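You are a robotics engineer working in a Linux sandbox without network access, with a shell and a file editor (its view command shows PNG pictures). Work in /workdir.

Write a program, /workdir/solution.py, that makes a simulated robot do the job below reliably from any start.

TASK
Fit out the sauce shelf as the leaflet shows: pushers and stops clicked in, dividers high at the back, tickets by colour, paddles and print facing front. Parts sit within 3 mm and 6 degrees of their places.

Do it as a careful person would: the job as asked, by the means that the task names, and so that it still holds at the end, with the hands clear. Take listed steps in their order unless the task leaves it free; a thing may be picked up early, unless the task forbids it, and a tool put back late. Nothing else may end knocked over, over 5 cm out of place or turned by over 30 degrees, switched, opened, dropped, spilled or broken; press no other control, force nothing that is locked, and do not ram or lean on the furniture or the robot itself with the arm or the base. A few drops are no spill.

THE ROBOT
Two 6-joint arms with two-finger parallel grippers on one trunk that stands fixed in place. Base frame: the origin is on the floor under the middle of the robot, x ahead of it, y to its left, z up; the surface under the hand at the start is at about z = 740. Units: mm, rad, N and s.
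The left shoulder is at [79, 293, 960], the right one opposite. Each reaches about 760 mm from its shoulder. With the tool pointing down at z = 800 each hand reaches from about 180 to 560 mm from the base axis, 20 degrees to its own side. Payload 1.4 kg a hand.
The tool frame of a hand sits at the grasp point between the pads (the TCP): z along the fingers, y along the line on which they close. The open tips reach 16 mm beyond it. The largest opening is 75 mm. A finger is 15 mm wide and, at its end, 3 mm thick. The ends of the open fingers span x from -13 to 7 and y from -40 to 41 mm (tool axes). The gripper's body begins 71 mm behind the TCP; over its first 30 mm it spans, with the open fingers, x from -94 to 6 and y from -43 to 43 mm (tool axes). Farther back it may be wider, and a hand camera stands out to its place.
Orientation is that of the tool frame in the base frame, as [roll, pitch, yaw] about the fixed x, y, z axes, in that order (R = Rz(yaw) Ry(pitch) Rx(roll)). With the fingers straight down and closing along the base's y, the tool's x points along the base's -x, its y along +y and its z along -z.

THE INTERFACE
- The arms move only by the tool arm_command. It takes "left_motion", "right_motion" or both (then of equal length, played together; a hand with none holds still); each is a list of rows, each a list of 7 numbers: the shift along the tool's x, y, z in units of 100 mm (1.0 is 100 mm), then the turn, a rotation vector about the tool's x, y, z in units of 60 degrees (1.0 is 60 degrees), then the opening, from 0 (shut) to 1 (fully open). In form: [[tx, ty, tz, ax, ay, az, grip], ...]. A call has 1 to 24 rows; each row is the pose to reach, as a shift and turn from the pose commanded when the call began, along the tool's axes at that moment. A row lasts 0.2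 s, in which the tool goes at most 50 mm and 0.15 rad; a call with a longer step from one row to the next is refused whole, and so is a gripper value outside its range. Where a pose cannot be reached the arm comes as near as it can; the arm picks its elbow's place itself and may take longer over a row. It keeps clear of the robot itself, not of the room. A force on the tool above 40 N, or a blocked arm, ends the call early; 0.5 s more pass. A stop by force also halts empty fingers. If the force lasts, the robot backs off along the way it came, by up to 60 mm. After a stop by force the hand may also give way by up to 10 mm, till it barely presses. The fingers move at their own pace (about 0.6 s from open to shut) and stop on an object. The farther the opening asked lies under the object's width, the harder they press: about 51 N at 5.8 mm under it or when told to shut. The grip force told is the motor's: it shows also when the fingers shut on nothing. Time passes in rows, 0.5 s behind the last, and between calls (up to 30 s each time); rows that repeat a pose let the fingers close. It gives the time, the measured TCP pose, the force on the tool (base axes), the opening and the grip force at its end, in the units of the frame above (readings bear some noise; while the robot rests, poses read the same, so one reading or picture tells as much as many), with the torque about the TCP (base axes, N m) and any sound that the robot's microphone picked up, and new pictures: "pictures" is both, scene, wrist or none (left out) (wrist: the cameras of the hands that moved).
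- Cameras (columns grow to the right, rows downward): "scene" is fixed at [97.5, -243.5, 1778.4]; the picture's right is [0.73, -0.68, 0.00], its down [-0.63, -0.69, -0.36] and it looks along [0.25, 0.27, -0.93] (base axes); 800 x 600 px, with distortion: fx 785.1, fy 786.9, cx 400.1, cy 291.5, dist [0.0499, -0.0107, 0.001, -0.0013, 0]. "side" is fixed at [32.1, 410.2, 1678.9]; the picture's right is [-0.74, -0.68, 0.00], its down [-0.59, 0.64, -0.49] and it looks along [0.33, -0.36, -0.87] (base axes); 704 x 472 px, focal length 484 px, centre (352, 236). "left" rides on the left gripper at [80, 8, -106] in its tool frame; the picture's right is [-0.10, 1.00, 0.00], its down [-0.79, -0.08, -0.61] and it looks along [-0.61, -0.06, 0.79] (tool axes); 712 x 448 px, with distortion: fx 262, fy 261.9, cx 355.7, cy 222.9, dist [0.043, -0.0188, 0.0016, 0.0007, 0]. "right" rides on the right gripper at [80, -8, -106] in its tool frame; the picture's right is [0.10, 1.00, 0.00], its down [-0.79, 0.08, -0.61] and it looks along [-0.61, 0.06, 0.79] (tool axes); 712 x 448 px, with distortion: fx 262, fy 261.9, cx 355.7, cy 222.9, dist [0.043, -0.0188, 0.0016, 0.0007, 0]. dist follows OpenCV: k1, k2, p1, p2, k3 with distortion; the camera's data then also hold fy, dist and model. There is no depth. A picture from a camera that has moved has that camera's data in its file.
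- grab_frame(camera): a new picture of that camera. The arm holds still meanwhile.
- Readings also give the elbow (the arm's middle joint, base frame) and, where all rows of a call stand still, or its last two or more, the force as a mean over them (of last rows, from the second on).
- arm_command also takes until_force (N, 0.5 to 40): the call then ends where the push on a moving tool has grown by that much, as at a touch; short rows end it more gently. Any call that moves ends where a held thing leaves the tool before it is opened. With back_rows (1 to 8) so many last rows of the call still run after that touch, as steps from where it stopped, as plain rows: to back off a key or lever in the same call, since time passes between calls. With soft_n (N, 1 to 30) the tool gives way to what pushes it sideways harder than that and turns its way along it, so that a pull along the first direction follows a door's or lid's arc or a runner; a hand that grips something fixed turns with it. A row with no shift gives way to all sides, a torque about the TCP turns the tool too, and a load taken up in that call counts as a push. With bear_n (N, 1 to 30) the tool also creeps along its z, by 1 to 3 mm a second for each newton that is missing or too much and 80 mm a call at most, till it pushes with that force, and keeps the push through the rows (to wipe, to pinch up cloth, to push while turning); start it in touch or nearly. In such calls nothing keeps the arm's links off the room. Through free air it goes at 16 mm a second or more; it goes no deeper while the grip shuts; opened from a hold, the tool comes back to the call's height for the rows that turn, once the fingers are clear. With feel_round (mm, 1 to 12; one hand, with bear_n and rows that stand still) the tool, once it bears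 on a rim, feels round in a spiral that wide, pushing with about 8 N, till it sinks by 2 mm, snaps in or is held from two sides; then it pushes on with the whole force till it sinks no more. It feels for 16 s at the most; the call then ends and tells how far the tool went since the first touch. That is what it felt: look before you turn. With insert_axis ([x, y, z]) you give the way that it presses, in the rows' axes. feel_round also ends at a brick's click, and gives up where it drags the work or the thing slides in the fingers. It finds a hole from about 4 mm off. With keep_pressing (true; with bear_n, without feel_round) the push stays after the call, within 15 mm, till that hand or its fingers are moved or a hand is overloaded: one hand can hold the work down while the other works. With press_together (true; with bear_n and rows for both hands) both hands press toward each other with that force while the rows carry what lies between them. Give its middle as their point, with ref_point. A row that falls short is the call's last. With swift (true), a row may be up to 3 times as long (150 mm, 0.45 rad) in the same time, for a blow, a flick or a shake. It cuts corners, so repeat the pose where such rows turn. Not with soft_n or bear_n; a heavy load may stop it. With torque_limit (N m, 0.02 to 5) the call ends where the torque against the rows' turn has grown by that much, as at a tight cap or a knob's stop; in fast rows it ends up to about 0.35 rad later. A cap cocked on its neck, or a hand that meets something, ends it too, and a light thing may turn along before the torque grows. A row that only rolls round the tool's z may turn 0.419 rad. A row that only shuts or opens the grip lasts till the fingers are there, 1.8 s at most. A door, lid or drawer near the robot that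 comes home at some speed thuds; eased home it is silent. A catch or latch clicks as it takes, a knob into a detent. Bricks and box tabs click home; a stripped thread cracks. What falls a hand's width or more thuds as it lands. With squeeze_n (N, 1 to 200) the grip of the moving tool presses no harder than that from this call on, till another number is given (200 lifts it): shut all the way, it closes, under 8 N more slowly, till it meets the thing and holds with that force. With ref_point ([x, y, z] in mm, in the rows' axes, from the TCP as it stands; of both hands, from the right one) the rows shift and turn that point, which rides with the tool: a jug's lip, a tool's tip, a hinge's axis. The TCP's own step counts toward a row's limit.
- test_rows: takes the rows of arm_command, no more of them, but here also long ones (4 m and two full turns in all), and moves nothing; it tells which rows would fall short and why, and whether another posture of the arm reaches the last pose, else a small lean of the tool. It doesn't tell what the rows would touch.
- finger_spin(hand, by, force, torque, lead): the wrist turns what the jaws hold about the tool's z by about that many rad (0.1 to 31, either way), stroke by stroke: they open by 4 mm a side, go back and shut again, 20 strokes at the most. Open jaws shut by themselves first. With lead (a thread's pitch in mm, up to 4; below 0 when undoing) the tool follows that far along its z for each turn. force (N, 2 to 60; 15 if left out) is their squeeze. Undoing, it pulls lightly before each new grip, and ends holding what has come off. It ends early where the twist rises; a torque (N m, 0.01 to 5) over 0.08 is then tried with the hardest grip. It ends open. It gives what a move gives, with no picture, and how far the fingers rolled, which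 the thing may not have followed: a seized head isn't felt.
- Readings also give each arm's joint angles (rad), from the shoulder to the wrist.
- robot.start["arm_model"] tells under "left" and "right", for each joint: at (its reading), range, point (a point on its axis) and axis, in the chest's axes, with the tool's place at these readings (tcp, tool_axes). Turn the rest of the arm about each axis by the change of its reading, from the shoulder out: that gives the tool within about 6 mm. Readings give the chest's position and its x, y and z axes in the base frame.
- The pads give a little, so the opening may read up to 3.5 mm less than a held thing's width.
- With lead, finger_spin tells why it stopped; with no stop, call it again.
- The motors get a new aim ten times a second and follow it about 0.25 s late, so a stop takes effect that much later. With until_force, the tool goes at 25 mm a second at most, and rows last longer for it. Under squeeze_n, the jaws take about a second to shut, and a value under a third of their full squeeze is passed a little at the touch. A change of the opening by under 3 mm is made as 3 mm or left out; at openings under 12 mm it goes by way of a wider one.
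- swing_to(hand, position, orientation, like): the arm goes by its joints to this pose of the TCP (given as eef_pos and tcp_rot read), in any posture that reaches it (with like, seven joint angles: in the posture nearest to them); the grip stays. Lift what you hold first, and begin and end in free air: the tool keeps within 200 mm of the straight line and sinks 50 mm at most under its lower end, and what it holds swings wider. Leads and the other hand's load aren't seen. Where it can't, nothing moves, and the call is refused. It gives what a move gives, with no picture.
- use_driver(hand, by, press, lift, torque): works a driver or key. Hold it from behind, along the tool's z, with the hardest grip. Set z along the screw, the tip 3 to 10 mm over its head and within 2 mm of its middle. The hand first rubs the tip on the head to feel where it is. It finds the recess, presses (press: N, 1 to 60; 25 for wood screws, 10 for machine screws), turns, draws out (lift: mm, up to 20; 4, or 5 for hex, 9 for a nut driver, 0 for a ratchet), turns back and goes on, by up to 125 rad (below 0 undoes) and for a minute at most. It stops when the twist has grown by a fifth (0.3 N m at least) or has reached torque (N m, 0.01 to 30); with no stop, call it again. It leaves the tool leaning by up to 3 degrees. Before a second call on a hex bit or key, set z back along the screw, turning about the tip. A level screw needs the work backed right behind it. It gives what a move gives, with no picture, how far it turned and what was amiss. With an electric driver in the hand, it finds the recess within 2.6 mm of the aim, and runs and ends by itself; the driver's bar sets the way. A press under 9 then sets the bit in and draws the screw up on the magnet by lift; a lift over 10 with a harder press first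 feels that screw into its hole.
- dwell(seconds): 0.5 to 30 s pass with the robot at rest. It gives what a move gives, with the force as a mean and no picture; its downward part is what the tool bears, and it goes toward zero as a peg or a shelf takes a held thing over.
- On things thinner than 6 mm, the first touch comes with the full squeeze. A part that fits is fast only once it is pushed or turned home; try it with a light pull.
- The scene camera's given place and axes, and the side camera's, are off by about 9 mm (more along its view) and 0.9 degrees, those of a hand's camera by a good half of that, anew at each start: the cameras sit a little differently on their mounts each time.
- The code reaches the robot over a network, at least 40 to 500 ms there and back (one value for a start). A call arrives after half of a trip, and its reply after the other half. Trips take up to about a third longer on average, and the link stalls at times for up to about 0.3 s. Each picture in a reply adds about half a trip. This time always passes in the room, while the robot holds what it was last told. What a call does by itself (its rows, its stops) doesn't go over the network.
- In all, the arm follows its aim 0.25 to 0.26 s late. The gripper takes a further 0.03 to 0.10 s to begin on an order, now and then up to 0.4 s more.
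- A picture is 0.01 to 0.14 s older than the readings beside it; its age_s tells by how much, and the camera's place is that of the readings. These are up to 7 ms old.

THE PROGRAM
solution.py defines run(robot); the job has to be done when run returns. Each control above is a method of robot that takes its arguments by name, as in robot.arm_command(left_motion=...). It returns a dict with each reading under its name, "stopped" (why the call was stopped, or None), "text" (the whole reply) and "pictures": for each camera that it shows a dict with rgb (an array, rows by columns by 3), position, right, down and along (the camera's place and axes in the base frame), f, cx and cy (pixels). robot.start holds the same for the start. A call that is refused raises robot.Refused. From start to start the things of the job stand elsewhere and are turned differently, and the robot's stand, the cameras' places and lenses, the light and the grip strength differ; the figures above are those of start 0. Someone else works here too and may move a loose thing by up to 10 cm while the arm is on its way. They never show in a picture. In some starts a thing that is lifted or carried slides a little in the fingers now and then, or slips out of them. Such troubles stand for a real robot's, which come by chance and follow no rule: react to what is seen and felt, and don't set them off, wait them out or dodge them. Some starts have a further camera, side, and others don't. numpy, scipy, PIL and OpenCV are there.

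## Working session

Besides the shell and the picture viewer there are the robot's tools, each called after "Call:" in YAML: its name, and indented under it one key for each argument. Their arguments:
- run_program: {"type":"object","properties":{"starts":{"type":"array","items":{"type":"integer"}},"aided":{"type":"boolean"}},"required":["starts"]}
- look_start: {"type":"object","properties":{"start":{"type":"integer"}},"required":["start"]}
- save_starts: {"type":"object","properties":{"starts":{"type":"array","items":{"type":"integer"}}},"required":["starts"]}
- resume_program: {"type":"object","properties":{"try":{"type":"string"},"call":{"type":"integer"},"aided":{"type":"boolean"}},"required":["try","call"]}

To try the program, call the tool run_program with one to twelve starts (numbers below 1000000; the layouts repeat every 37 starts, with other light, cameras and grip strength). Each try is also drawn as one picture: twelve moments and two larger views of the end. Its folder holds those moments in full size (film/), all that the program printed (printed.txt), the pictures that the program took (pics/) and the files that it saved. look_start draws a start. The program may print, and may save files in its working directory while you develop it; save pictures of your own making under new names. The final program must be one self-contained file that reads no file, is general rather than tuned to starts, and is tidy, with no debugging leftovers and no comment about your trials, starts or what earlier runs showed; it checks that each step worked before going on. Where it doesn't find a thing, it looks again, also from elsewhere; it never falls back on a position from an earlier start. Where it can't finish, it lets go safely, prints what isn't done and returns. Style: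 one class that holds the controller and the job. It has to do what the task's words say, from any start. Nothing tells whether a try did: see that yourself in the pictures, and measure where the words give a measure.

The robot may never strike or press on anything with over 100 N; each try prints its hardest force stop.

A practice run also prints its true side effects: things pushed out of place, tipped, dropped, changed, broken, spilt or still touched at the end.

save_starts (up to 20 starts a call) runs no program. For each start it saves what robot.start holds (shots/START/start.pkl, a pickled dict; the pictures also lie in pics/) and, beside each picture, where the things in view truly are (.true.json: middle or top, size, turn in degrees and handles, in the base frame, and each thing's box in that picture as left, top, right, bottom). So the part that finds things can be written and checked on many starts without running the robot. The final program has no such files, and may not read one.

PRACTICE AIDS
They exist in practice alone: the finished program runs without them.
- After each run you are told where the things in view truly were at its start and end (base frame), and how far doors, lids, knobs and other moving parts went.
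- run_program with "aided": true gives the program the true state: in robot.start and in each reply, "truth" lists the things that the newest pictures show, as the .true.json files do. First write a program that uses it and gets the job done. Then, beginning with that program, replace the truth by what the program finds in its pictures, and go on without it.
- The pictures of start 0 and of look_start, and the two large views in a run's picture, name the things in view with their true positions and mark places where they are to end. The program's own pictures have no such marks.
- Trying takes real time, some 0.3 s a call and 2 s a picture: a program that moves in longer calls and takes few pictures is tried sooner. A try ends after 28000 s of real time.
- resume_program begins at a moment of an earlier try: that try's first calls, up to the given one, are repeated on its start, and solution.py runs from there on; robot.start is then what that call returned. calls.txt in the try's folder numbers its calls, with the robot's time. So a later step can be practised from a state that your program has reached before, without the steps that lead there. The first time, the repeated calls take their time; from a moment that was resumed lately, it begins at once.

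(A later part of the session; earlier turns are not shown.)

```bash
cd /workdir && sed -n 900,1260p solution.py
```

```text
        maps, points = [self.evidence(view, part) for view in views], filling(form, 90, self.random) - form.middle

        def rate(turns, middles):
            covers = [self.cover(view, found, points, turns, middles) for view, found in zip(views, maps)]
            return np.mean(covers, 0) - (norm(middles[:, :2] - centre, axis=1) / 400) ** 2

        wild = self.random.uniform(0, 1, (count, 1)) ** 2
        turns = (Rotation.from_rotvec(self.random.normal(0, (.3, .3, 2), (count, 3)) * wild)
                 * Rotation.from_matrix(part.last[:3, :3])
                 * Rotation.from_rotvec(self.random.normal(0, 1.2, (count, 1)) * hinge))
        middles = np.r_[centre, 0] + self.random.normal(size=(count, 3)) * (25 + 75 * wild)
        middles[:, 2] = TABLE_Z + self.random.uniform(0, 25, count) - (turns.as_matrix()[:, 2] @ points.T).min(1)
        poses = self.evolve(form, rate, turns, middles, np.c_[middles[:, :2] // 25, turns.as_matrix()[:, 2, 2].round()])
        upright = pose(*part.last[:2, 3], TABLE_Z, np.degrees(np.arctan2(*part.last[1::-1, 0])))
        below = [upright @ pose(side * hinge[1], -side * hinge[0], z) for side in (-7, 0, 7) for z in (0, 11, 22)]
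        return [(.2, T) for T in below] + distinct(poses, part, 20, .5)

    def shading(self, view, part):
        """A grid of rays, each with its brightness, whether the scenery is black there, and the scenery's depth."""
        depth, colour = cast([(*other, 2) for other in self.scenery(view, part)], np.zeros(3), RAYS.reshape(-1, 3))
        pixels = project(view, RAYS)
        light = cv2.GaussianBlur(np.log(sample(view.image, pixels).max(2).clip(30, 110)), (0, 0), 1)
        blind = (colour == COLOURS["black"]).all(1) | ~in_frame(view, pixels).ravel()
        return np.c_[light.ravel(), blind, depth.clip(0, 9999)].reshape(RAYS.shape).astype(np.float32)

    def tumbles(self, views, part, centre):
        """Scored poses near centre in which a fallen pusher, turned any way, has the dark outline seen in the views."""
        ways = unit(self.random.normal(size=(400, 3)))
        rims, maps = contours(part.shape, ways, 40), [self.shading(view, part) for view in views]
        taken = [carry(self.where(other), other.shape.middle) for other in self.pushers if self.known(other)]

        def rate(turns, middles):
            score = -(norm(middles[:, :2] - centre, axis=1) / 600) ** 2
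            score -= sum(norm(middles - middle, axis=1) < 30 for middle in taken)
            for view, found in zip(views, maps):
                at, R = carry(inv(view.T), middles), view.T[:3, :3].T @ turns.as_matrix()
                rim = rims[(np.einsum("ni,nij->nj", at, R) @ ways.T).argmax(1)] @ R.transpose(0, 2, 1)[:, None]
                points = at[:, None] + rim[:, 0]
                inner, outer = (along_rays(found, points + side * rim[:, 1]) for side in (-3, 2))
                blind = np.maximum(outer[..., 1], points[..., 2] > outer[..., 2] + 15)
                score += (np.tanh(2 * (outer - inner)[..., 0]) * (1 - blind) + .3 * blind).mean(1) / len(views)
            return score

        middles = np.r_[centre, TABLE_Z + 30] + self.random.normal(0, (70, 70, 9), (30000, 3))
        turns = Rotation.from_quat(self.random.normal(size=(30000, 4)))
        middles = middles[np.argsort(-rate(turns, middles))[:50].repeat(600)] + self.random.normal(0, 3, (30000, 3))
        poses = self.evolve(part.shape, rate, turns, middles, turns.as_rotvec() // .6)
        return [(score, T) for score, T in distinct(poses, part, 20, .5) if score > .4]

    def search_fallen(self, views, part, centre):
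        """Seeks a part that has fallen near centre: it may lie or lean on anything."""
        best, (poses, leniency) = (0, None), (self.tumbles, .55) if part.name == "pusher" else (self.landings, .33)
        for score, T in poses(views, part, centre):
            share, T = self.triangulate(views, part, T, spread(4, 4, 4, 6, 6, 6))
            if share > .8 - leniency * min(score, .5) and share + score / 2 > best[0] and self.vacant(part, T, 1):
                best = share + score / 2, T
        if best[0]:
            T = self.triangulate(views, part, best[1], spread(4, 4, 4, 9, 9, 9))[1]
            turn = 90 / norm(part.shape.corners - part.shape.middle, axis=1).max()
            self.put(part, None, T @ self.way_round(views, part, T), spread(2, 2, 2, turn, turn, turn))
            self.observe(views[-1], part)

    def way_round(self, views, part, T):
        """The half turn, if any, that a part's outline leaves open, judged by its print and its last pose."""
        def odds(turn):
            U, last = T @ turn, part.last
            prior = U[2, 2] * last[2, 2] + .2 * U[:3, 1] @ last[:3, 1] - norm((U - last)[:2, 3]) / 60
            return prior + sum(5 * self.lettering(view, part, inv(view.T) @ U) for view in views if part.name in PRINT)

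        upside_down = pose(z=part.shape.corners[:, 2].max(), roll=180)
        turns = [np.eye(4), pose(yaw=180), upside_down, upside_down @ pose(yaw=180)]
        return max(turns[:dict(stop=4, ticket=4, header=2).get(part.name, 1)], key=odds)

    def lettering(self, view, part, T):
        """Positive if there is print where a part at T should have it, negative if not, zero if that is hidden."""
        rays = carry(T, list(itertools.product(*PRINT[part.name])))
        depth, _ = cast([(*other, 4) for other in self.scenery(view, part)], np.zeros(3), rays)
        pixels = project(view, rays).reshape(33, 6, 2)
        hidden = ((1 - depth) * norm(rays, axis=1) > 8).reshape(33, 6) | ~in_frame(view, pixels)
        if hidden.any(1).mean() > .7 or unit(rays.mean(0)) @ T[:3, 0] < .25:
            return 0.
        return np.tanh(norm(sample(view.image, pixels)[~hidden.any(1)].std(0).mean(0)) / 22) - .5

    def triangulate(self, views, thing, T, cov):
        """Fits a thing near T to all the views at once: the share of its outline that they show, and its pose."""
        step = np.zeros(6)
        for reach in (8, 5, 3, 2.5):
            fits = [self.refine(view, self.form_of(thing), inv(view.T) @ T @ step_pose(step), cov * (reach / 8) ** 4,
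                                self.scenery(view, thing), np.zeros(6), [reach]) for view in views]
            fits = [fit for fit in fits if fit.count > 30]
            if len(fits) < 2:
                return 0., T
            weight = sum(fit.weight for fit in fits)
            step = np.linalg.solve(inv(cov) + weight, sum(fit.pull for fit in fits) + weight @ step)
        return np.mean([fit.share for fit in fits]), T @ step_pose(step)

    def slides(self, thing):
        """Where a thing may have slid unseen: poses, each with a covariance. A held one may swing at the fingertips."""
        T = thing.T
        if not self.held(thing):
            seated = thing.parent and (thing.clicked or thing.name != "pusher")
            return [(T, 4 * in_seat(thing) if seated else on_table(T, 6, 5))]
        sink = np.r_[-15 * self.where(thing)[2, :3], 0, 0, 0]
        swung = [pose(z=12, pitch=angle) @ pose(z=-12) @ T @ step_pose(sink) for angle in (-50, -25, 25, 50)]
        return [(T, in_hand(T, 4, 10)), (T, np.outer(sink, sink)), (T, in_hand(T, 10, 20)),
                *((U, in_hand(U, 6, 10)) for U in swung)]

    def measure(self, view, thing):
        """Observes a thing that may have slid: True if it is there, False if not, None if it is hidden."""
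        if self.held(thing):
            self.loosen(thing, in_hand(thing.T, .5, 1))
        first, T, cov = self.best_fit(view, thing), thing.T, self.cov
        if first is None:
            return None
        tries = [(max(.7, first.share + .15), first, T, cov)]
        for U, slide in self.slides(thing) if first.share < .75 else ():
            thing.T, self.cov = U, cov.copy()
            self.loosen(thing, slide)
            fit = self.best_fit(view, thing, spread(1, 1, 1, .3, .3, .3))
            if fit and fit.count > first.count / 2:
                tries.append((fit.share - .05 * (U is not T), fit, U, self.cov))
        _, fit, thing.T, self.cov = max(tries, key=lambda tried: tried[0])
        return self.accept(view, fit, .5)

    def look(self, arm, *things):
        """Takes a picture from the hand, gets its bearings from what stands around, and measures the things."""
        view = self.snap(arm.camera)
        for holder in sorted(filter(self.known, self.holders), key=lambda holder: norm((holder.T - view.T)[:3, 3])):
            if holder not in things:
                self.observe(view, holder)
        view.missing = [thing for thing in things if self.measure(view, thing) is False]
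        return view

    # ------------------------------------------------------------ moving

    def play(self, arm, aims):
        """Runs the arm through joint aims, a row each."""
        poses, last = [forward(arm.chain, arm.aim)[0]], arm.aim
        for aim in aims:
            step = inv(poses[-1]) @ forward(arm.chain, aim)[0]
            rows = int(max(norm(step[:3, 3]) / 42, norm(pose_step(step)[3:]) / .135)) + 1
            poses += [forward(arm.chain, q)[0] for q in np.linspace(last, aim, rows + 1)[1:]]
            last = aim
        arm.aim = last
        for first in range(0, len(poses) - 1, 24):
            steps = [inv(poses[first]) @ T for T in poses[first + 1:first + 25]]
            rows = [[*T[:3, 3] / 100, *pose_step(T)[3:] / np.radians(60), arm.gap / FULL_GAP] for T in steps]
            self.take_reading(self.robot.arm_command(**{arm.side + "_motion": np.array(rows).tolist()}))
            if self.reading["stopped"] or "out of reach" in self.reading["text"]:
                reason = self.reading["stopped"] or "out of reach"
                for halted in self.arms:
                    if halted is arm or halted.side in reason:
                        self.regain_aim(halted)
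                raise RuntimeError(f"the {arm.side} arm stopped short ({reason})")

    def regain_aim(self, arm):
        """Rows count from the last aim, which a stop leaves unknown; an absolute order sets it again."""
        place, turn, angles = (self.reading[arm.side + key] for key in ("_eef_pos", "_tcp_rot", "_joint angles"))
        arm.aim, arm.bias = arm.q, np.zeros(6)
        self.take_reading(self.robot.swing_to(hand=arm.side, position=place, orientation=turn, like=angles))

    def angles_for(self, arm, T):
        """The joint readings at which the hand truly has the pose T."""
        q = joint_angles(arm.chain, pose(*arm.chain.origin) @ inv(arm.base.T) @ T, .975)
        q = q - (self.causes(arm, q, 0) * arm.errors).sum(0)
        return np.clip(q, arm.chain.low + .06, arm.chain.high - .06)

    def follow(self, arm, path):
        """Moves through joint angles, aiming beyond them by what friction holds back, and learns how much that is."""
        heading = np.tanh(np.diff([arm.q, *path], axis=0) / .0007)
        self.play(arm, path + arm.bias + TRAIL * heading)
        if norm((forward(arm.chain, path[-1])[0] - self.read_pose(arm))[:3, 3]) > 24:
            raise RuntimeError(f"something is in the {arm.side} hand's way")
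        miss = np.clip(path[-1] - arm.q, -.015, .015) * np.abs(heading[-1])
        arm.bias = np.clip(arm.bias + .45 * miss, -.04, .04)

    def glide(self, arm, T, pace=25.):
        """Moves the hand along a straight line, by about pace mm a row."""
        start = self.where(arm.hand)
        turn, shift = pose_step(inv(start) @ T)[3:], T[:3, 3] - start[:3, 3]
        rows = int(max(norm(shift), 220 * norm(turn)) / pace) + 1
        self.follow(arm, np.array([
            self.angles_for(arm, pose(*shift * share) @ start @ step_pose(np.r_[0, 0, 0, turn * share]))
            for share in np.linspace(0, 1, rows + 1)[1:]]))

    def settle(self, arm, T, tolerance, pace, points=((0, 0, 0),)):
        """Glides to T and corrects until the points of the hand are within tolerance of their places."""
        for _ in range(4):
            self.glide(arm, T, pace)
            miss = carry(T - self.where(arm.hand), points)
            if norm(miss * (1, 1, .5), axis=1).max() < tolerance:
                break

    def raised(self, arm, T, height):
        """T, moved clear of the robot and by height over the table, and tipped forward if it is out of reach."""
        corners = [arm.hand.shape.corners, arm.housing.corners]
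        if arm.load:
            corners.append(carry(arm.load.T, arm.load.shape.corners))
        pivot = pose(*(T @ arm.load.T if arm.load else T)[:3, 3])
        for pitch in range(0, 46, 3):
            U = pivot @ pose(pitch=-pitch) @ inv(pivot) @ T
            points = carry(U, np.vstack(corners))
            U = pose(max(0, -ahead_of_robot(points)), 0, max(0, TABLE_Z + height - points[:, 2].min())) @ U
            if norm((self.hand_at(arm, self.angles_for(arm, pose(4, 0, 4) @ U)) - pose(4, 0, 4) @ U)[:3, 3]) < 1:
                break
        return U

    def travel(self, arm, T, gap=None):
        """Goes up, across above everything while empty fingers take a new gap, if any, and down to T."""
        here = self.where(arm.hand)
        way = np.linspace(here[:2, 3], T[:2, 3], 8)
        corners = np.vstack([[*way[0], TABLE_Z + 58]] + [carry(self.where(thing), thing.shape.corners)
                                                         for thing in self.things() if thing is not arm.load])
        height = corners[norm(corners[:, None, :2] - way, axis=2).min(1) < 200, 2].max() - TABLE_Z + 24
        start, end = self.raised(arm, here, height), self.raised(arm, T, height)
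        if start[2, 3] > here[2, 3] + 5:
            self.glide(arm, start)
        if gap is not None and not arm.load:
            arm.gap = gap
        goal = self.angles_for(arm, end)
        path = np.linspace(arm.q, goal, int(np.abs(goal - arm.q).max() / .08) + 2)[1:-1]
        self.follow(arm, np.array([*(self.angles_for(arm, self.raised(arm, self.hand_at(arm, q), height))
                                     for q in path), goal]))
        if end[2, 3] > T[2, 3] + 1:
            self.glide(arm, T)

    def hand_at(self, arm, q):
        """The hand's true pose at the joint readings q."""
        tool = forward(arm.chain, q + (self.causes(arm, q, 0) * arm.errors).sum(0))[0]
        return arm.base.T @ pose(*-arm.chain.origin) @ tool

    def open_to(self, arm, gap):
        arm.gap = float(np.clip(gap, 0, FULL_GAP))
        self.play(arm, [arm.aim] * 2)

    def park(self, arm):
        spot = tool_pose(245, arm.sense * 500, TABLE_Z + 220, yaw=arm.sense * 30)
        if norm((self.where(arm.hand) - spot)[:3, 3]) > 60:
            self.travel(arm, spot)

    def engage(self, arm):
        """Gives an arm the room to work."""
        self.park(self.other(arm))

    def other(self, arm):
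        return self.left if arm is self.right else self.right

    def lean(self, arm, q, forces, points):
        """The aim at which the arm, held at q, pushes with forces at points of the room."""
        wrench = np.c_[np.atleast_2d(forces), np.cross(np.atleast_2d(points), forces)].sum(0)
        return q + arm.bias + forward(arm.chain, q)[1].T @ wrench / 1000 / STIFFNESS

    def cramp(self, arm, aim, margin=3.):
        """By how much an aim has the hand nearer to the robot than the arm would follow."""
        corners = np.vstack([arm.hand.shape.corners, arm.housing.corners])
        return max(0, margin - ahead_of_robot(carry(forward(arm.chain, aim)[0], corners)))

    def eased(self, arm, aim, down):
        """An aim that presses with the force down, and leans ahead as far as it must to stay clear of the robot."""
        for _ in range(20):
            if self.cramp(arm, aim, 2 + down / 4):
                aim = self.lean(arm, aim - arm.bias, (.2 + down / 100, 0, 0), self.where(arm.hand)[:3, 3])
        return aim

    # ------------------------------------------------------------ planning

    def posture_costs(self, arm, hands):
        """How awkward each hand pose is; infinite where the arm cannot take it, or not lift from it."""
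        shift = pose(*arm.chain.origin) @ inv(arm.base.T)
        q = np.stack([joint_angles(arm.chain, shift @ pose(z=z) @ hands) for z in (0, 35)]) - arm.errors[0]
        margin = np.minimum(q - arm.chain.low, arm.chain.high - q).min((0, -1))
        stretch = (.42 / np.maximum(q[..., 2].min(0), .1)) ** 4
        pitch = np.degrees(np.arctan2(-hands[..., 2, 0], -hands[..., 2, 2]))
        usable = (margin > .1) & (-50 < pitch) & (pitch < 70) & (hands[..., 2, 2] < -.25)
        tilt = ((pitch - 15) / 35) ** 2 + 2 * hands[..., 2, 1] ** 2
        return np.where(usable, tilt + .15 / np.maximum(margin, .1) + stretch, np.inf)

    def hold_costs(self, part, grasps, poses):
        """Each arm paired with each grasp, and what these holds cost with the part in each of the poses."""
        holds, hands = list(itertools.product(self.arms, grasps)), poses[:, None] @ np.array([g.T for g in grasps])
        costs = np.hstack([self.posture_costs(arm, hands) for arm in self.arms]) + [grasp.cost for _, grasp in holds]
        for arm, shunned in part.shunned:
            costs += [3 * (other is arm and norm(pose_step(inv(shunned.T) @ grasp.T) * [1, 1, 1, 60, 60, 60]) < 20)
                      for other, grasp in holds]
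        return holds, costs

    def clearance(self, arm, part, place, grasp, play):
        """The room round the hand when it holds a part at a place or opens by play; its body's counts half."""
        hand, room = pose(z=4 * grasp.by_tips) @ place @ grasp.T, np.inf
        shut, opened = hand_shape(grasp.width, arm.sense), hand_shape(grasp.width + play, arm.sense)
        if separation([*opened.solids, arm.housing], part.shape, inv(grasp.T)) < 3:
            return 0.
        others = [(thing.shape, inv(hand) @ self.where(thing)) for thing in self.things()
                  if thing is not part and norm((self.where(thing) - hand)[:2, 3]) < 360]
        for solids, share in (([*opened.untraced, *shut.untraced, arm.housing], .5), (opened.traced + shut.traced, 1)):
            corners = carry(hand, np.vstack([body.corners for body in solids]))
            room = min(room, ahead_of_robot(corners), share * (corners[:, 2].min() - TABLE_Z))
            for form, T in others:
                gap = separation(solids, form, T) if room > 0 else 0
                room = min(room, max(share * gap, 1.4 + gap / 12 if form is self.header.shape else 0))   # it gives way
        return room

    @staticmethod
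    def hands_apart(part, *holds):
        """The room between two hands that hold a part, and between them and the part when they open."""
        rooms = []
        for (arm, grasp), (other, other_grasp) in itertools.permutations(holds):
            opened = [*hand_shape(grasp.width + GRASP_PLAY, arm.sense).solids, arm.housing]
            shut, T = hand_shape(other_grasp.width, other.sense), inv(grasp.T) @ other_grasp.T
            rooms += [separation(opened, part.shape, inv(grasp.T)), separation(opened, shut, T),
                      separation(hand_shape(grasp.width, arm.sense).traced, shut, T),
                      distance(opened, carry(T, other.housing.corners)) / 2]
        return min(rooms)

    def free_spots(self, part):
        """Spots on the table that are clear of all other things."""
        others = [(thing.shape.solids, inv(self.where(thing))) for thing in self.things() if thing is not part]
        points = np.array(list(itertools.product(range(200, 620, 45), range(-560, 560, 45), [TABLE_Z + 8])))
        return [pose(*point[:2], TABLE_Z) for point in points[self.off_table(points) < -15]
                if all(distance(solids, carry(T, [point])) > 50 for solids, T in others)]

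    def rests(self, part):
        """Places where a part can be put down on its way: (holder, pose on it) pairs."""
        if part.name == "divider":
            places = [(self.shelf, pose(0, y, 11)) for y in DIVIDER_ROWS]
        elif part.name == "stop":
            places = [(self.small_rack, pose(x, 48)) for x in (-60, 0, 60)]
        elif part.name == "ticket":
            places = [(self.shelf, pose(-106, y, 10)) for y in LANES.values()]
            places += [(self.small_rack, pose(x, y)) for x in (-60, 0, 60) for y in (-48, 48)]
        elif part.name == "pusher":
            spots = [(self.shelf, pose(-22, y, 14)) for y in LANES.values()]
            spots += [(None, spot) for spot in self.free_spots(part)]
            ups = np.array([(0, 0, 1), (1, 0, 0), self.where(part)[2, :3]])
            ways = [T for T in stances(part.shape, 30) if (ups @ T[2, :3]).max() > .95]
            return [(holder, spot @ way) for holder, spot in spots for way in ways]
        else:
            places = []
        return [(holder, T) for holder, T in places
                if all(norm((self.where(holder) @ T - self.where(thing))[:3, 3]) > 15 for thing in self.things())]

    def meetings(self, part, giver, grasp):
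        """Poses in the air in which one hand can offer a part, and what each hold of the other hand costs there."""
        hands = np.array([pose(400, y, TABLE_Z + 230, pitch=-pitch, roll=-giver.sense * roll) @ tool_pose(0, 0, 0, yaw)
                          for y in (-90, 0, 90) for pitch in (0, 25, 50) for roll in (10, 30, 50, 70)
                          for yaw in range(0, 360, 15)])
        poses = hands @ inv(grasp)
        holds, costs = self.hold_costs(part, KINDS[part.name].grasps, poses)
        costs += self.posture_costs(giver, hands)[:, None] + [np.inf if arm is giver else 0 for arm, _ in holds]
        apart = giver.sense * (poses[:, 1] @ np.transpose([g.T[:, 2] for _, g in holds]) - hands[:, 1, 2:3])
        return poses, costs + np.where(apart > .7, 4 / np.maximum(apart, .7) ** 2, np.inf)

    def plan(self, part, goal, giver=None, giving=None):
        """The first move of the best way to bring a part to its goal, from where it is or out of a giver's grasp."""
        places = [(part.parent, part.T), (self.shelf, goal), *self.rests(part)]
        poses = np.array([self.where(holder) @ T if holder else T for holder, T in places])
        kind = KINDS[part.name]
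        holds, costs = self.hold_costs(part, kind.grasps, poses)
        if giver:
            meetings, meeting_costs = self.meetings(part, giver, giving.T)
            costs[0] = meeting_costs.min(0)
```

```bash
cd /workdir && sed -n 1260,1580p solution.py
```

```text
            costs[0] = meeting_costs.min(0)
        detour = 4 + norm(poses[:, :2, 3] - poses[0, :2, 3], axis=1) / 400
        checked = set()
        while len(checked) < 1500:
            total, layers, best = np.r_[0, np.full(len(places) - 1, np.inf)], [], (np.inf, 0)
            for moves in range(1, 5):
                taken = total[:, None] + costs
                put = taken.min(0) + costs
                layers.append((taken.argmin(0), put.argmin(1)))
                total = put.min(1) + detour
                best = min(best, (total[1], moves))
                total[:2] = np.inf
            (cost, moves), place, steps = best, 1, []
            if cost == np.inf:
                break
            for sources, means in layers[moves - 1::-1]:
                steps += [(place, means[place]), (sources[means[place]], means[place])]
                place = steps[-1][0]
            if checked.issuperset(steps):
                place, hold = steps[-2]
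                return Record(cost=cost, part=part, arm=holds[hold][0], grasp=holds[hold][1], tries=0,
                              source=places[place if giver else 0], target=places[place],
                              meeting=meetings[meeting_costs[:, hold].argmin()] if giver else None)
            for place, hold in set(steps) - checked:
                checked.add((place, hold))
                arm, grasp = holds[hold]
                if giver and place == 0:
                    costs[place, hold] += tightness(self.hands_apart(part, (giver, giving), (arm, grasp)))
                    continue
                play = RELEASE_PLAY if place == 1 else GRASP_PLAY
                costs[place, hold] += tightness(self.clearance(arm, part, poses[place], grasp, play))
                q, hardest = self.angles_for(arm, poses[place] @ grasp.T), 30 if place == 1 and kind.clicks else 8
                for force, weight in ((8, 1), (hardest, .3)):
                    aim = self.lean(arm, q, (-1, 0, -force), poses[place, :3, 3])
                    costs[place, hold] += weight * self.cramp(arm, aim)
        return None

    def nearer_place(self, part, arm, grasp):
        """A pose in easy reach in which a hand can lay down a part that lies awkwardly, or None."""
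        place = self.where(part)
        way = max(stances(part.shape, 15), key=lambda T: np.sum(T[:3, :3] * place[:3, :3]))
        spots = [spot @ way for spot in self.free_spots(part) if norm((spot - place)[:2, 3]) > 100]
        for T in sorted(spots, key=lambda T: abs(norm((T - arm.base.T)[:2, 3]) - 320)):
            if (np.isfinite(self.posture_costs(arm, T @ grasp.T)) and self.clearance(arm, part, T, grasp, 30) > 1
                    and all(separation(part.shape.solids, thing.shape, inv(T) @ self.where(thing)) > 15
                            for thing in self.things())):
                return T
        return None

    def picks(self, part, place):
        """The best moves that take up a part that lies at a place; they have no target yet."""
        kind, moves = KINDS[part.name], []
        holds, (costs,) = self.hold_costs(part, kind.nips + kind.grasps[::3], place[None])
        for hold in np.flatnonzero(np.isfinite(costs)):
            arm, grasp = holds[hold]
            cost = costs[hold] + tightness(self.clearance(arm, part, place, grasp, GRASP_PLAY))
            if cost < 35:
                moves.append(Record(cost=cost, part=part, arm=arm, grasp=grasp, tries=0, source=(part.parent, part.T)))
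        return sorted(moves, key=lambda move: move.cost)[:16]

    def plan_pick(self, part, goal):
        """A move that picks a fallen part up, for the other hand to take over or else to lay it down nearer."""
        moves = self.picks(part, self.where(part))
        for move in moves:
            sequel = self.plan(part, goal, move.arm, move.grasp)
            move.cost, move.target = move.cost + (sequel.cost if sequel else np.inf), (self.other(move.arm).hand, None)
        if any(move.cost < np.inf for move in moves):
            return min(moves, key=lambda move: move.cost)
        for move in moves:
            move.target = None, self.nearer_place(part, move.arm, move.grasp)
            if move.target[1] is not None:
                return move
        return None

    def free_ways(self, part):
        """Level shifts by which a part can slide from where it lies, without meeting anything or leaving the table."""
        place, others = self.where(part), [thing for thing in self.things() if thing is not part]
        along = unit(place[:3, :3] @ KINDS[part.name].feet[1] * (1, 1, 0))
        ways = [carry(pose(yaw=yaw), length * along) for length in (35, 65, 100) for yaw in range(0, 360, 45)]
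        return [way for way in ways if self.off_table(carry(place, [part.shape.middle]) + way) < 0 and all(
            separation(part.shape.solids, thing.shape, inv(pose(*share * way[:2], 5) @ place) @ self.where(thing)) > 0
            for share in (.3, .6, 1) for thing in others)]

    def plan_drag(self, part, _goal):
        """A move in which the fingertips press on a part that lies hemmed in and drag it to where it can be picked."""
        place, moves = self.where(part), []
        above = carry(place, part.shape.middle) + (0, 0, 100)
        rays = np.array([(x, y, -100.) for x, y in ((0, 0), (9, 0), (-9, 0), (0, 9), (0, -9))])
        touches = [Record(T=inv(place) @ pose(*above + depth * ray + (0, 0, 7.5), roll=roll, pitch=-pitch)
                          @ tool_pose(0, 0, 14.5, yaw), width=0, cost=norm(ray[:2]), by_tips=False)
                   for depth, ray in zip(cast([(part.shape, place, 0)], above, rays)[0], rays) if depth < np.inf
                   for roll in (-25, 0, 25) for pitch in (0, 25) for yaw in (-90, 0, 90)]
        for way in self.free_ways(part):
            ends = np.array([place, pose(*way) @ place])
            picks, (holds, costs) = self.picks(part, ends[1]), self.hold_costs(part, touches, ends)
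            for (arm, touch), cost in zip(holds, costs.sum(0) + norm(way) / 20):
                if picks and cost < np.inf:
                    cost += picks[0].cost + sum(tightness(self.clearance(arm, part, T, touch, 0)) for T in ends)
                    moves.append(Record(cost=cost, part=part, arm=arm, grasp=touch, way=way, target=None))
        return min((move for move in moves if move.cost < np.inf), key=lambda move: move.cost, default=None)
    # ------------------------------------------------------------ handling

    def holds(self, arm):
        return abs(self.reading[arm.side + "_finger_gap"] - arm.grasp.width + 1) < 2.8

    def require(self, arm, *things):
        """Measures things from the hand and tells if it saw them; one that has left its place is to be sought."""
        missing = self.look(arm, *things).missing
        for thing in missing:
            if not self.held(thing):
                thing.doubted = (thing.parent or thing).doubted = True
                thing.shunned.clear()
                raise RuntimeError(f"the {thing.name} isn't where it was")
        if arm.load and not self.holds(arm):
            raise RuntimeError(f"the {arm.load.name} has left the hand")
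        return not missing

    def take_over(self, arm, part):
        """The part now rides in the hand, whose pads have centred it and, unless it is at their tips, squared it."""
        arm.load, T, slack = part, inv(arm.grasp.T), 3 if arm.grasp.by_tips else .25
        self.hand_to(part, arm.hand, seen_from(T, spread(.7, 3, .7, 4, 1, 4)))
        weight = inv(seen_from(T, spread(99, .6 * slack, 99, slack, 99, slack)))
        self.correct(self.relation(part, arm.hand)[1], weight, weight @ pose_step(inv(part.T) @ T), 0)

    def grip(self, arm, part, grasp):
        """Takes a part from above, or head-on out of the other hand; a grasp that fails is shunned later."""
        def at(way):
            hand = self.where(part) @ grasp.T
            back = np.array((0, 0, -1)) if self.held(part) else unit(hand[2, :3] * (1, 0, 1))
            return self.raised(arm, hand @ pose(*way * back), 0)

        gap, arm.grasp = min(grasp.width + GRASP_PLAY, FULL_GAP), grasp
        part.shunned.append((arm, grasp))
        if self.held(part):
            self.travel(arm, at(110), gap)
            self.glide(arm, at(45))
        else:
            self.engage(arm)
            self.travel(arm, self.raised(arm, at(45), 72), gap)
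        self.require(arm, part)
        self.glide(arm, at(28), 10)
        self.settle(arm, at(0), 1.5, 8)
        self.look(arm, part)
        if norm((at(0) - self.where(arm.hand))[:3, 3]) > 2:
            self.settle(arm, at(0), 1.5, 8)
        if grasp.by_tips:
            self.glide(arm, at(-7), 3)
        self.open_to(arm, 0)
        if not self.holds(arm):
            part.doubted = not self.held(part)
            raise RuntimeError(f"the hand missed the {part.name}")
        part.shunned.pop()
        self.take_over(arm, part)

    def drag(self, arm, part, touch, way):
        """Presses the shut fingertips on a part and drags it by way; it is then to be measured anew."""
        part.doubted = True
        self.engage(arm)
        self.travel(arm, self.raised(arm, self.where(part) @ touch.T @ pose(z=-50), 0), 0)
        self.require(arm, part)
        hand, shares = self.where(part) @ touch.T, np.linspace(-.3, 1, 14).clip(0)
        self.settle(arm, hand, 2, 8)
        hands = [pose(*share * way[:2], -8) @ hand for share in shares]
        forces = np.outer(np.minimum(10 * shares, 3), unit(way)) - (0, 0, 5)
        self.play(arm, [self.lean(arm, self.angles_for(arm, T), force, T[:3, 3]) for T, force in zip(hands, forces)])
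        moved = pose(*(self.where(arm.hand) - hand)[:2, 3]) @ self.where(part)
        self.put(part, None, moved, on_table(moved, 5, 5) + spread(2, 2, 2, 2, 2, 2))
        self.relax(arm)
        self.glide(arm, self.raised(arm, self.where(arm.hand) @ pose(z=-50), 0), 10)
        self.require(arm, part)

    def set_upright(self, part, goal):
        """Rests the shut fingertips on the top of a part that leans in its place, and draws it upright."""
        def on_top(T, height):
            top = carry(T, (1.5, 0, part.shape.corners[:, 2].max()))
            return tool_pose(*top + (0, 0, height), -20 * arm.sense, 58) @ pose(-6.5, 0, -14.5)

        arm = self.left if self.shelf.T[1, 3] > 0 else self.right
        self.engage(arm)
        self.travel(arm, on_top(self.where(part), 20), 0)
        self.require(arm, self.shelf, part)
        self.settle(arm, on_top(self.where(part), 1), 1.5, 4)
        push = self.lean(arm, arm.q, (0, 0, -2), self.where(arm.hand)[:3, 3]) - arm.q - arm.bias
        arm.bias = arm.bias + push
        self.play(arm, np.linspace(arm.aim, arm.aim + push, 4))
        self.settle(arm, on_top(self.shelf.T @ goal, 0), 1.5, 2)
        arm.bias = arm.bias - push
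        self.glide(arm, pose(z=40) @ self.where(arm.hand), 5)

    def hand_over(self, giver, goal):
        """Passes the held part to the other hand, which takes it in a way that serves the goal."""
        part = giver.load
        move = self.plan(part, goal, giver, Record(T=inv(part.T), width=giver.grasp.width))
        if not move:
            raise RuntimeError(f"the other hand can't take the {part.name} over")
        self.engage(giver)
        self.travel(giver, move.meeting @ inv(part.T))
        self.require(giver, part)
        self.grip(move.arm, part, move.grasp)
        self.move, giver.load = move, None
        self.open_to(giver, giver.grasp.width + RELEASE_PLAY)
        self.glide(giver, self.where(giver.hand) @ pose(z=-80), 12)
        self.loosen(part, in_hand(part.T, 1, 3))
        self.require(move.arm, part)

    def lift(self, arm):
        self.glide(arm, pose(z=22) @ self.where(arm.hand), 6)
        self.glide(arm, self.raised(arm, pose(z=30) @ self.where(arm.hand), 0))
        self.require(arm, arm.load)

    def relax(self, arm):
        self.play(arm, np.linspace(arm.aim, arm.q + arm.bias, 4)[1:])

    def let_go(self, arm, holder, T, cov):
        """Opens the hand on a part that rests at T on its holder, and draws it up."""
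        self.relax(arm)
        self.open_to(arm, arm.grasp.width + RELEASE_PLAY)
        self.put(arm.load, holder, T, cov)
        arm.load = None
        self.glide(arm, pose(z=40) @ self.where(arm.hand), 10)

    def feet(self, arm, holder, T):
        """Where the feet of the held part belong, and by how much they are off."""
        feet = KINDS[arm.load.name].feet
        wanted = carry(self.where(holder) @ T, feet)
        return wanted, carry(self.where(arm.load), feet) - wanted

    def over(self, arm, holder, T, height):
        """The hand pose that has the held part by height over its place."""
        return pose(z=height) @ (self.where(holder) @ T if holder else T) @ inv(arm.load.T)

    def wiggle(self, arm, holder, T, down, size=1., push=np.zeros((2, 2))):
        """Pushes each foot down and sideways while a further sideways push circles once."""
        kind, (wanted, miss) = KINDS[arm.load.name], self.feet(arm, holder, T)
        q = self.angles_for(arm, self.over(arm, holder, T, miss[:, 2].mean()))
        angles = self.random.normal(self.random.uniform(0, 2 * np.pi), norm(kind.feet[0]) / 70, 2)
        angles = angles + np.pi / 2 * np.arange(4)[:, None]
        circles = size * kind.wiggle * np.dstack([np.cos(angles), np.sin(angles)])
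        share = .5 + np.clip((miss[:, 2] - miss[:, 2].mean()) / 3, -.5, .5)
        self.play(arm, [self.eased(arm, self.lean(arm, q, np.c_[push + circle, -down * share], wanted), down)
                        for circle in [*circles, 0]])
        miss = self.feet(arm, holder, T)[1]
        return miss

    def is_in(self, part, holder, T):
        """Whether a part stands with its feet down in the place T."""
        off = self.where(part, holder) - T
        miss = carry(off, KINDS[part.name].feet)
        return miss[:, 2].max() < 4 and norm(miss, axis=1).max() < 9 and norm(off[:3, 2]) < .25

    def feel_in(self, arm, holder, T):
        """Lowers the held part on its place and wiggles it for as long as it sinks."""
        kind, push, heights = KINDS[arm.load.name], np.zeros((2, 2)), []
        self.settle(arm, self.over(arm, holder, T, kind.depth + 3), 1.5, 6, carry(arm.load.T, kind.feet))
        self.glide(arm, self.over(arm, holder, T, kind.depth - 2.5), 3)
        miss = self.feet(arm, holder, T)[1]
        while not heights or miss[:, 2].max() > 4 and (len(heights) < 5 or heights[-1] < heights[-3] - .8):
            miss = self.wiggle(arm, holder, T, 7 if miss[:, 2].max() < kind.depth - 3 else 4,
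                               .8 + .2 * min(len(heights), 4), push)
            push = np.clip(push - .1 * np.clip(miss[:, :2], -2, 2), -1, 1)
            heights.append(miss[:, 2].mean())
        self.loosen(holder, on_table(holder.T, .7, .2))

    def watchers(self, arm):
        """The hands that are to watch the held part; if its own sees it edge-on, the other one comes to its side."""
        if arm.grasp.width > 10:
            return [arm]
        other, (x, y, _) = self.other(arm), self.where(arm.hand)[:3, 3]
        spot = pose(x, y, yaw=50 * arm.sense) @ tool_pose(-260, 0, TABLE_Z, pitch=35)
        self.travel(other, self.raised(other, spot, 145), FULL_GAP)
        return [other, arm]

    def examine(self, watchers, holder, part):
        """Measures a held part, which may have slid or swung in the fingers; False if it isn't seen."""
        self.loosen(part, in_hand(part.T, 1, 3))
        return all([self.require(arm, holder, part) for arm in watchers])

    def gauge(self, arm, holder, T):
        """A foot that stays out stands on the rim, which tells how far from the camera the held part is."""
        part, kind = arm.load, KINDS[arm.load.name]
        ray = np.r_[unit(self.where(arm.camera, part)[:3, 3]), 0, 0, 0]
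        self.loosen(part, 4 * np.outer(ray, ray))
        heights = self.feet(arm, holder, T)[1][:, 2]
        rise = np.r_[0, 0, 1, np.cross(kind.feet[heights.argmax()], (0, 0, 1))]
        self.correct(self.relation(part, holder)[1], np.outer(rise, rise),
                     rise * np.clip(kind.depth - .7 - heights.max(), -3, 3), 0)

    def press_home(self, arm, holder, T):
        """Pushes the held part down; one that should click gets more and more force until it does."""
        if not (KINDS[arm.load.name].clicks and holder is self.shelf):
            self.wiggle(arm, holder, T, 8)
            return True
        for force in (14, 22, 30, 36):
            self.wiggle(arm, holder, T, force)
            if arm.load.clicked:
                return True
        return False

    def seat(self, arm, holder, T):
        """Feels the held part into its place, a little farther off at each try, pushes it home and lets go."""
        part, kind = arm.load, KINDS[arm.load.name]
        self.engage(arm)
        if not self.is_in(part, holder, T):
            part.clicked = False
            self.travel(arm, self.over(arm, holder, T, kind.depth + 22))
        watchers = self.watchers(arm)
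        for scatter in (0, 0, .7, 1.2, 1.5, 1.5):
            if not self.is_in(part, holder, T):
                self.examine(watchers, holder, part)
                if part.name == "pusher" and norm((arm.grasp.T @ part.T)[:3, 3]) > 22:
                    raise RuntimeError("the pusher hangs too loosely to be pressed in")
                self.feel_in(arm, holder, pose(*self.random.normal(0, scatter, 2)) @ T)
            if not self.is_in(part, holder, T):
                self.gauge(arm, holder, T)
            elif self.press_home(arm, holder, T):
                if part.clicked or self.examine(watchers, holder, part) and self.is_in(part, holder, T):
                    return self.let_go(arm, holder, T, in_seat(part))
            self.relax(arm)
            self.glide(arm, self.over(arm, holder, T, kind.depth + 11), 6)
        raise RuntimeError(f"the {part.name} doesn't go in")
```

```bash
cd /workdir && sed -n 1580,1880p solution.py
```

```text
    def set_down(self, arm, holder, T):
        """Stands the held part on a level surface and lets go."""
        part = arm.load
        self.engage(arm)
        self.travel(arm, self.over(arm, holder, T, 18))
        self.require(arm, part)
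        self.settle(arm, self.over(arm, holder, T, 3), 2, 6)
        self.play(arm, [self.lean(arm, self.angles_for(arm, self.over(arm, holder, T, -1)), (0, 0, -force),
                                  carry(self.where(part), part.shape.middle)) for force in (2, 3, 4)])
        self.let_go(arm, holder, T, on_table(T, 2.5, 3))

    def back_off(self, arm):
        """After a mishap: lets go of what isn't properly held or has clicked in, and rises into free air."""
        arm.bias = np.zeros(6)
        if arm.load and not self.holds(arm):
            self.put(arm.load, None, self.where(arm.load))
            arm.load.doubted, arm.load = True, None
        if arm.load and arm.load.clicked:
            self.let_go(arm, *self.move.target, in_seat(arm.load))
        self.relax(arm)
        if not arm.load:
            self.open_to(arm, max(arm.gap, self.reading[arm.side + "_finger_gap"] + 5))
        self.glide(arm, self.raised(arm, pose(z=10) @ self.where(arm.hand), 90), 10)

    # ------------------------------------------------------------ finding things

    def views_round(self, centre, things):
        """Pictures of a spot from three sides, taken with the nearer hand, which measures the things."""
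        arm = self.left if centre[1] > 0 else self.right
        self.engage(arm)
        views, way = [], centre - arm.chain.origin[:2]
        outward = pose(*arm.chain.origin[:2], TABLE_Z, np.degrees(np.arctan2(way[1], way[0])))
        for back, aside in ((95, 160), (185, 0), (95, -160)):
            out = np.clip(norm(way) - back, 150, 350)
            yaw = np.degrees(np.arctan2(-aside, max(norm(way) - out, 80)))
            pitch = np.degrees(np.arctan2(np.hypot(aside, norm(way) - out), 250)) - 17
            hand = outward @ tool_pose(out, aside, 0, yaw, pitch) @ pose(*-arm.camera.T[:3, 3])
            self.travel(arm, self.raised(arm, hand, 145), FULL_GAP)
            views.append(self.look(arm, *things))
        return views

    def sight(self, thing):
        """Seeks a thing with the fixed cameras."""
        for arm in self.arms:
            self.park(arm)
        for camera in self.cameras.values():
            view = self.snap(camera)
            if self.search([view], thing, (470, 0), (1, 3)):
                self.observe(view, thing, .55)
                self.loosen(thing, on_table(thing.T, 4, 1))
                return True
        return False

    def spots_for(self, thing):
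        """Where to look for a thing: where it was last, where the fixed cameras see it, then all over the table."""
        if thing.last is not None:
            yield carry(thing.last, thing.shape.middle)[:2]
        if self.sight(thing):
            spot, thing.T = carry(thing.T, thing.shape.middle)[:2], None
            yield spot
        yield from np.array([(280., -280.), (480., -280.), (360., 0.), (280., 280.), (480., 280.)])

    def find(self, thing):
        """Finds a thing that hasn't been seen yet, or wasn't where it had been."""
        thing.doubted = False
        if self.known(thing):
            thing.last = self.where(thing)
            self.loosen(thing, on_table(thing.T, 4, 2) if thing in self.holders else spread(3, 3, 3, 3, 3, 3))
        elif thing in self.holders and self.sight(thing):
            return
        enough = .65 if thing in self.holders else .8
        for spot in self.spots_for(thing):
            views = self.views_round(spot, [thing] if self.known(thing) else [])
            if self.known(thing) and self.agreement(views, thing, self.where(thing)) > enough:
                return
            self.put(thing, None, None)
            if thing in self.parts and thing.last is not None:
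                self.search_fallen(views, thing, spot)
            for other in self.holders + self.pushers:
                if other.T is None and self.search(views, other, spot, (1, 1)):
                    self.observe(views[-1], other, .55)
            if self.known(thing):
                return
        raise RuntimeError(f"a {thing.name} is nowhere to be seen")

    def calibrate(self, arm):
        """Shows the hand's camera its fingers and the shelf in several postures."""
        self.engage(arm)
        x, y = self.shelf.T[:2, 3]
        postures = ((70, 60, 170, 0, 10, 75), (20, 110, 130, 65, 15, 35),
                    (130, 40, 110, -15, 0, 8), (40, 60, 120, 5, 32, 55))
        for number, (back, aside, up, yaw, pitch, gap) in enumerate(postures):
            self.travel(arm, tool_pose(x - back, y + arm.sense * aside, TABLE_Z + up, -arm.sense * yaw, pitch), gap)
            view = self.snap(arm.camera)
            self.observe(view, arm.hand, .55)
            if number == 0:
                self.accept(view, self.best_fit(view, self.shelf, spread(3, 3, 3, 1, 1, 1)), .55)
            for thing in self.holders:
                self.observe(view, thing)
        arm.calibrated = True

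    def take_stock(self):
        """Calibrates the arms and finds what is unknown; a lost part waits until its like are out of the way."""
        for thing in self.holders:
            if thing.doubted or thing.T is None:
                self.find(thing)
        for arm in self.arms:
            if not arm.calibrated:
                self.calibrate(arm)
        for thing in self.parts:
            if thing.doubted or thing.T is None and thing.last is None:
                self.find(thing)
        if not self.table.any():
            corners = np.vstack([carry(self.where(thing), thing.shape.corners) for thing in self.things()])
            self.table = ConvexHull(corners[:, :2]).equations

    # ------------------------------------------------------------ the job

    def slide_shelf(self, shift):
        """With the fingertips, draws the shelf nearer by its front rail or pushes it back by its front."""
        way, track, force = np.sign(shift), self.shelf.T, 7.
        arm = self.left if track[1, 3] > 0 else self.right
        if way > 0:
            touch = pose(-123, 0, 26, pitch=-20) @ tool_pose(0, 0, 0, -90 * arm.sense)
            heading, gap = np.array((1, 0, 0)), 0
        else:
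            touch = tool_pose(-66, 0, 28.5, pitch=20)
            heading, gap = np.array((-1, 0, -.3)), FULL_GAP
        self.engage(arm)
        self.travel(arm, track @ pose(-12 * way, 0, 30) @ touch, gap)
        self.require(arm, self.shelf)
        track, done, trim = self.shelf.T, 0., np.zeros(2)
        self.settle(arm, track @ pose(-8 * way) @ touch, 1.5, 8)
        self.glide(arm, track @ touch, 4)
        while (shift - done) * way > 5 and force < 22:
            step = np.clip(shift - done, -12, 12)
            hand = pose(done + step, *trim) @ track @ touch
            aim = self.lean(arm, self.angles_for(arm, hand), force * heading, hand[:3, 3])
            self.play(arm, np.linspace(arm.aim, aim, 16))       # slowly: a jerk would tip the header
            self.shelf.T = pose((self.where(arm.hand, self.shelf) - touch)[0, 3]) @ self.shelf.T
            self.loosen(self.shelf, on_table(self.shelf.T, 3, 1))
            self.require(arm, self.shelf)
            went = (self.shelf.T - track)[0, 3] - done
            done, self.drawn = done + went, self.drawn - went
            trim = np.clip(trim - .3 * (self.where(arm.hand) - track @ touch)[1:3, 3], -8, 8)
            force = max(force + 1.6 * (1 - went / step), 1)
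        self.relax(arm)
        self.glide(arm, self.shelf.T @ pose(-12 * way, 0, 4) @ touch, 6)
        if force >= 22:
            raise RuntimeError("the shelf doesn't slide")

    def position_shelf(self):
        """Slides the shelf to where both its front and its back are in easy reach, once nothing stands in the way."""
        shift = np.clip(SHELF_REACH - (self.shelf.T - self.left.base.T)[0, 3], *np.add(SHELF_TRAVEL, self.drawn))
        loose = np.vstack([carry(thing.T, thing.shape.corners) for thing in self.things()
                           if thing.parent is None and thing is not self.shelf])
        if abs(shift) > 18 and distance(self.shelf.shape.solids, carry(inv(pose(shift) @ self.shelf.T), loose)) > 6:
            self.slide_shelf(shift)

    def sits(self, part, goal):
        """Whether a part is seen within the tolerance of its place, and has clicked if it should."""
        T = self.where(part, self.shelf)
        shift, turn = carry(T - goal, part.shape.middle), pose_step(inv(goal) @ T)[3:]
        return (max(norm(shift[:2]), shift[2]) < 2.3 and norm(turn) < np.radians(5.5)
                and (part.clicked or not KINDS[part.name].clicks))

    def record(self, step, part):
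        """Notes which part, if any, fills a step's place; the shelf is then recognised with it."""
        step.fitted, self.shelf.whole = part, self.shelf.shape
        for done in self.steps:
            if done.fitted:
                self.shelf.whole = joined(self.shelf.whole, done.fitted.shape, done.goal)

    def choose(self):
        """The best move for the next step, or else for a later one with the same kind of part."""
        due = [part for part in self.parts if part.name == self.undone()[0].parts[0].name and part not in self.fitted()]
        for planner, step in itertools.product((self.plan, self.plan_pick, self.plan_drag), self.undone()):
            parts = [part for part in step.parts if part in due and self.known(part)]
            there = [part for part in parts if norm((self.where(part, self.shelf) - step.goal)[:3, 3]) < 25]
            plans = [planner(part, step.goal) for part in there or parts]
            if any(plans):
                return step, min(filter(None, plans), key=lambda move: move.cost)
        for part in due:
            part.doubted = True
        raise RuntimeError(f"there is no {due[0].name} that a hand can bring to its place")

    def advance(self):
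        """Makes the next move toward filling a step's place; a part that won't go there is taken back."""
        self.inspected = False
        if not any(arm.load for arm in self.arms):
            for step, part in ((step, part) for step in self.undone() for part in step.parts if self.known(part)):
                if self.sits(part, step.goal):
                    return self.record(step, part)
                if part is self.header and self.is_in(part, self.shelf, step.goal) and not self.plan(part, step.goal):
                    self.set_upright(part, step.goal)
                    return self.record(step, part)
            if all(part.name == "pusher" for part in self.parts if part.parent is self.shelf):
                self.position_shelf()
            self.step, self.move = step, move = self.choose()
            if move.target is None:
                return self.drag(move.arm, move.part, move.grasp, move.way)
            self.grip(move.arm, move.part, move.grasp)
            if not (move.target[1] is step.goal and self.is_in(move.part, *move.target)):
                self.lift(move.arm)
        step, move = self.step, self.move
        move.tries += 1
        if move.tries % 3 == 0:
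            move.source, move.target = move.target, move.source
            move.part.shunned.append((move.arm, move.grasp))
        if move.target[1] is step.goal:
            self.seat(move.arm, *move.target)
            missing = self.look(move.arm, self.shelf, move.part).missing
            self.record(step, move.part)
            if missing or not self.sits(move.part, step.goal):
                self.inspect()
        elif move.target[1] is None:
            self.hand_over(move.arm, step.goal)
        elif move.part.name == "pusher" or not move.target[0]:
            self.set_down(move.arm, *move.target)
        else:
            self.seat(move.arm, *move.target)

    def inspect(self):
        """Looks at the shelf from both sides and, a few times at most, reopens a step whose part isn't in its place."""
        steps, missing = [step for step in self.steps if step.fitted], []
        for step in steps:
            self.put(step.fitted, self.shelf, step.goal, in_seat(step.fitted))
        for arm in self.arms:
            self.engage(arm)
            spot = tool_pose(-85, 150 * arm.sense, 205, -25 * arm.sense, 22)
            self.travel(arm, self.raised(arm, self.shelf.T @ spot, 0), FULL_GAP)
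            missing += self.look(arm, self.shelf, *self.fitted()).missing
        for step in steps:
            lost = missing.count(step.fitted) == 2
            step.faulty = lost or not self.sits(step.fitted, step.goal)
            if step.faulty and step.repeats < MOST_REPEATS:
                step.fitted.doubted, step.repeats = lost, step.repeats + 1
                self.record(step, None)
        if len(self.fitted()) < len(steps):
            raise RuntimeError(f"a {self.undone()[0].parts[0].name} doesn't sit right")
        self.inspected = True

    def undone(self):
        return [step for step in self.steps if not step.fitted]

    def proceed(self):
        """Does the next piece of the job; False once there is none left."""
        self.take_stock()
        if self.undone():
            self.advance()
        elif not self.inspected:
            self.inspect()
        elif self.drawn > 30:
            self.inspected = False
            self.slide_shelf(self.drawn - 8)
        else:
            return False
        return True

    def attempt(self, action, *arguments):
        """Runs an action; if it meets with a mishap, backs both hands off and gives None."""
        try:
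            return action(*arguments)
        except (RuntimeError, np.linalg.LinAlgError, self.robot.Refused) as mishap:
            print("Mishap:", mishap)
            self.mishaps += 1
        for arm in self.arms if action != self.back_off else ():
            self.attempt(self.back_off, arm)
        return None

    def wind_up(self):
        """Empties and parks the hands, returns the shelf if that is still due, and tells what isn't done."""
        for arm in self.arms:
            for holder, T in (self.move.source, self.move.target) if arm.load else ():
                if arm.load and T is not None and self.known(holder):
                    self.attempt(self.set_down, arm, holder, T)
        if self.drawn > 30 and self.known(self.shelf) and not any(arm.load for arm in self.arms):
            self.attempt(self.slide_shelf, self.drawn - 8)
        for arm in self.arms:
            self.attempt(self.park, arm)
        if self.undone():
            print("Not fitted:", ", ".join(step.parts[0].name for step in self.undone()))
        unproven = [step.fitted.name for step in self.steps if step.fitted and (step.faulty or not self.inspected)]
        if unproven:
            print("Fitted, but not passed by a last inspection:", ", ".join(unproven))
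        if self.drawn > 30:
            print("The shelf has not been pushed back to its place.")

    def work(self):
        for _ in range(MOST_MOVES):
            if self.attempt(self.proceed) is False or self.mishaps >= MOST_MISHAPS:
                break
        self.wind_up()


def run(robot):
    ShelfFitter(robot).work()
```

```bash
cd /workdir && export OMP_NUM_THREADS=1 && cat dev/build.py; tail -c 200 src/f_plan.py | cat -A | tail -3; head -c 200 src/g_handle.py | cat -A | head -3; head -c 200 src/f_plan.py | cat -A | head -3;  tail -c 100 src/e_motion.py | cat -A | tail -3
```

```text
"""build.py [final | tail.py ...] -> solution.py ; always writes tmp/sol.py (importable, with DEV lines)"""
import sys,glob,re
body=''.join(open(f).read() for f in sorted(glob.glob('/workdir/src/[a-z]_*.py')))
open('/workdir/tmp/sol.py','w').write(body)
if sys.argv[1:]==['final']:
    open('/workdir/solution.py','w').write(''.join(l for l in body.splitlines(True) if '# DEV' not in l))
elif sys.argv[1:]:
    open('/workdir/solution.py','w').write(body+''.join(open(f).read() if f.endswith('.py') else f+'\n' for f in ['/workdir/dev/wrap.py']+sys.argv[1:]))
    moves.append(Record(cost=cost, part=part, arm=arm, grasp=touch, way=way, target=None))$
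        return min((move for move in moves if move.cost < np.inf), key=lambda move: move.cost, default=None)$
    # ------------------------------------------------------------ handling$
$
    def holds(self, arm):$
    # ------------------------------------------------------------ planning$
$
    def posture_costs(self, arm, hands):$
lean(arm, aim - arm.bias, (.2 + down / 100, 0, 0), self.where(arm.hand)[:3, 3])$
        return aim$
$
```

```bash
cd /workdir && export OMP_NUM_THREADS=1 && echo "" >> src/f_plan.py && python dev/build.py final && grep -n -B2 "# ------------------------------------------------------------" solution.py | grep -v "^--" | head -60; python -c "import solution; print('ok')"; cp solution.py tmp/final_069.py; python - <<'E'
import ast,sys
t=ast.parse(open('/workdir/solution.py').read())
src=open('/workdir/solution.py').read()
import re
names=[n.name for n in ast.walk(t) if isinstance(n,(ast.FunctionDef,))]
for n in names:
    if len(re.findall(r'\b'+n+r'\b',src))<2: print('unused',n)
for n in t.body:
    if isinstance(n,ast.Assign):
        for x in ast.walk(n.targets[0]):
            if isinstance(x,ast.Name) and len(re.findall(r'\b'+x.id+r'\b',src))<2: print('unused',x.id)
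E
```

```text
15-
16-
17:# ---------------------------------------------------------------- poses
80-
81-
82:# ---------------------------------------------------------------- arm kinematics
141-
142-
143:# ---------------------------------------------------------------- shapes
353-
354-
355:# ---------------------------------------------------------------- pictures
436-
437-
438:# ---------------------------------------------------------------- how the parts are held and seated
514-            ([self.header], pose(101, 0, 10)))]
515-
516:    # ------------------------------------------------------------ the filter
646-        return [frame for frame in self.frames if frame.shape and not frame.arm and self.known(frame)]
647-
648:    # ------------------------------------------------------------ seeing
1031-        return view
1032-
1033:    # ------------------------------------------------------------ moving
1162-        return aim
1163-
1164:    # ------------------------------------------------------------ planning
1359-        return min((move for move in moves if move.cost < np.inf), key=lambda move: move.cost, default=None)
1360-
1361:    # ------------------------------------------------------------ handling
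1604-        self.glide(arm, self.raised(arm, pose(z=10) @ self.where(arm.hand), 90), 10)
1605-
1606:    # ------------------------------------------------------------ finding things
1696-            self.table = ConvexHull(corners[:, :2]).equations
1697-
1698:    # ------------------------------------------------------------ the job
ok
unused run
unused __init__
```

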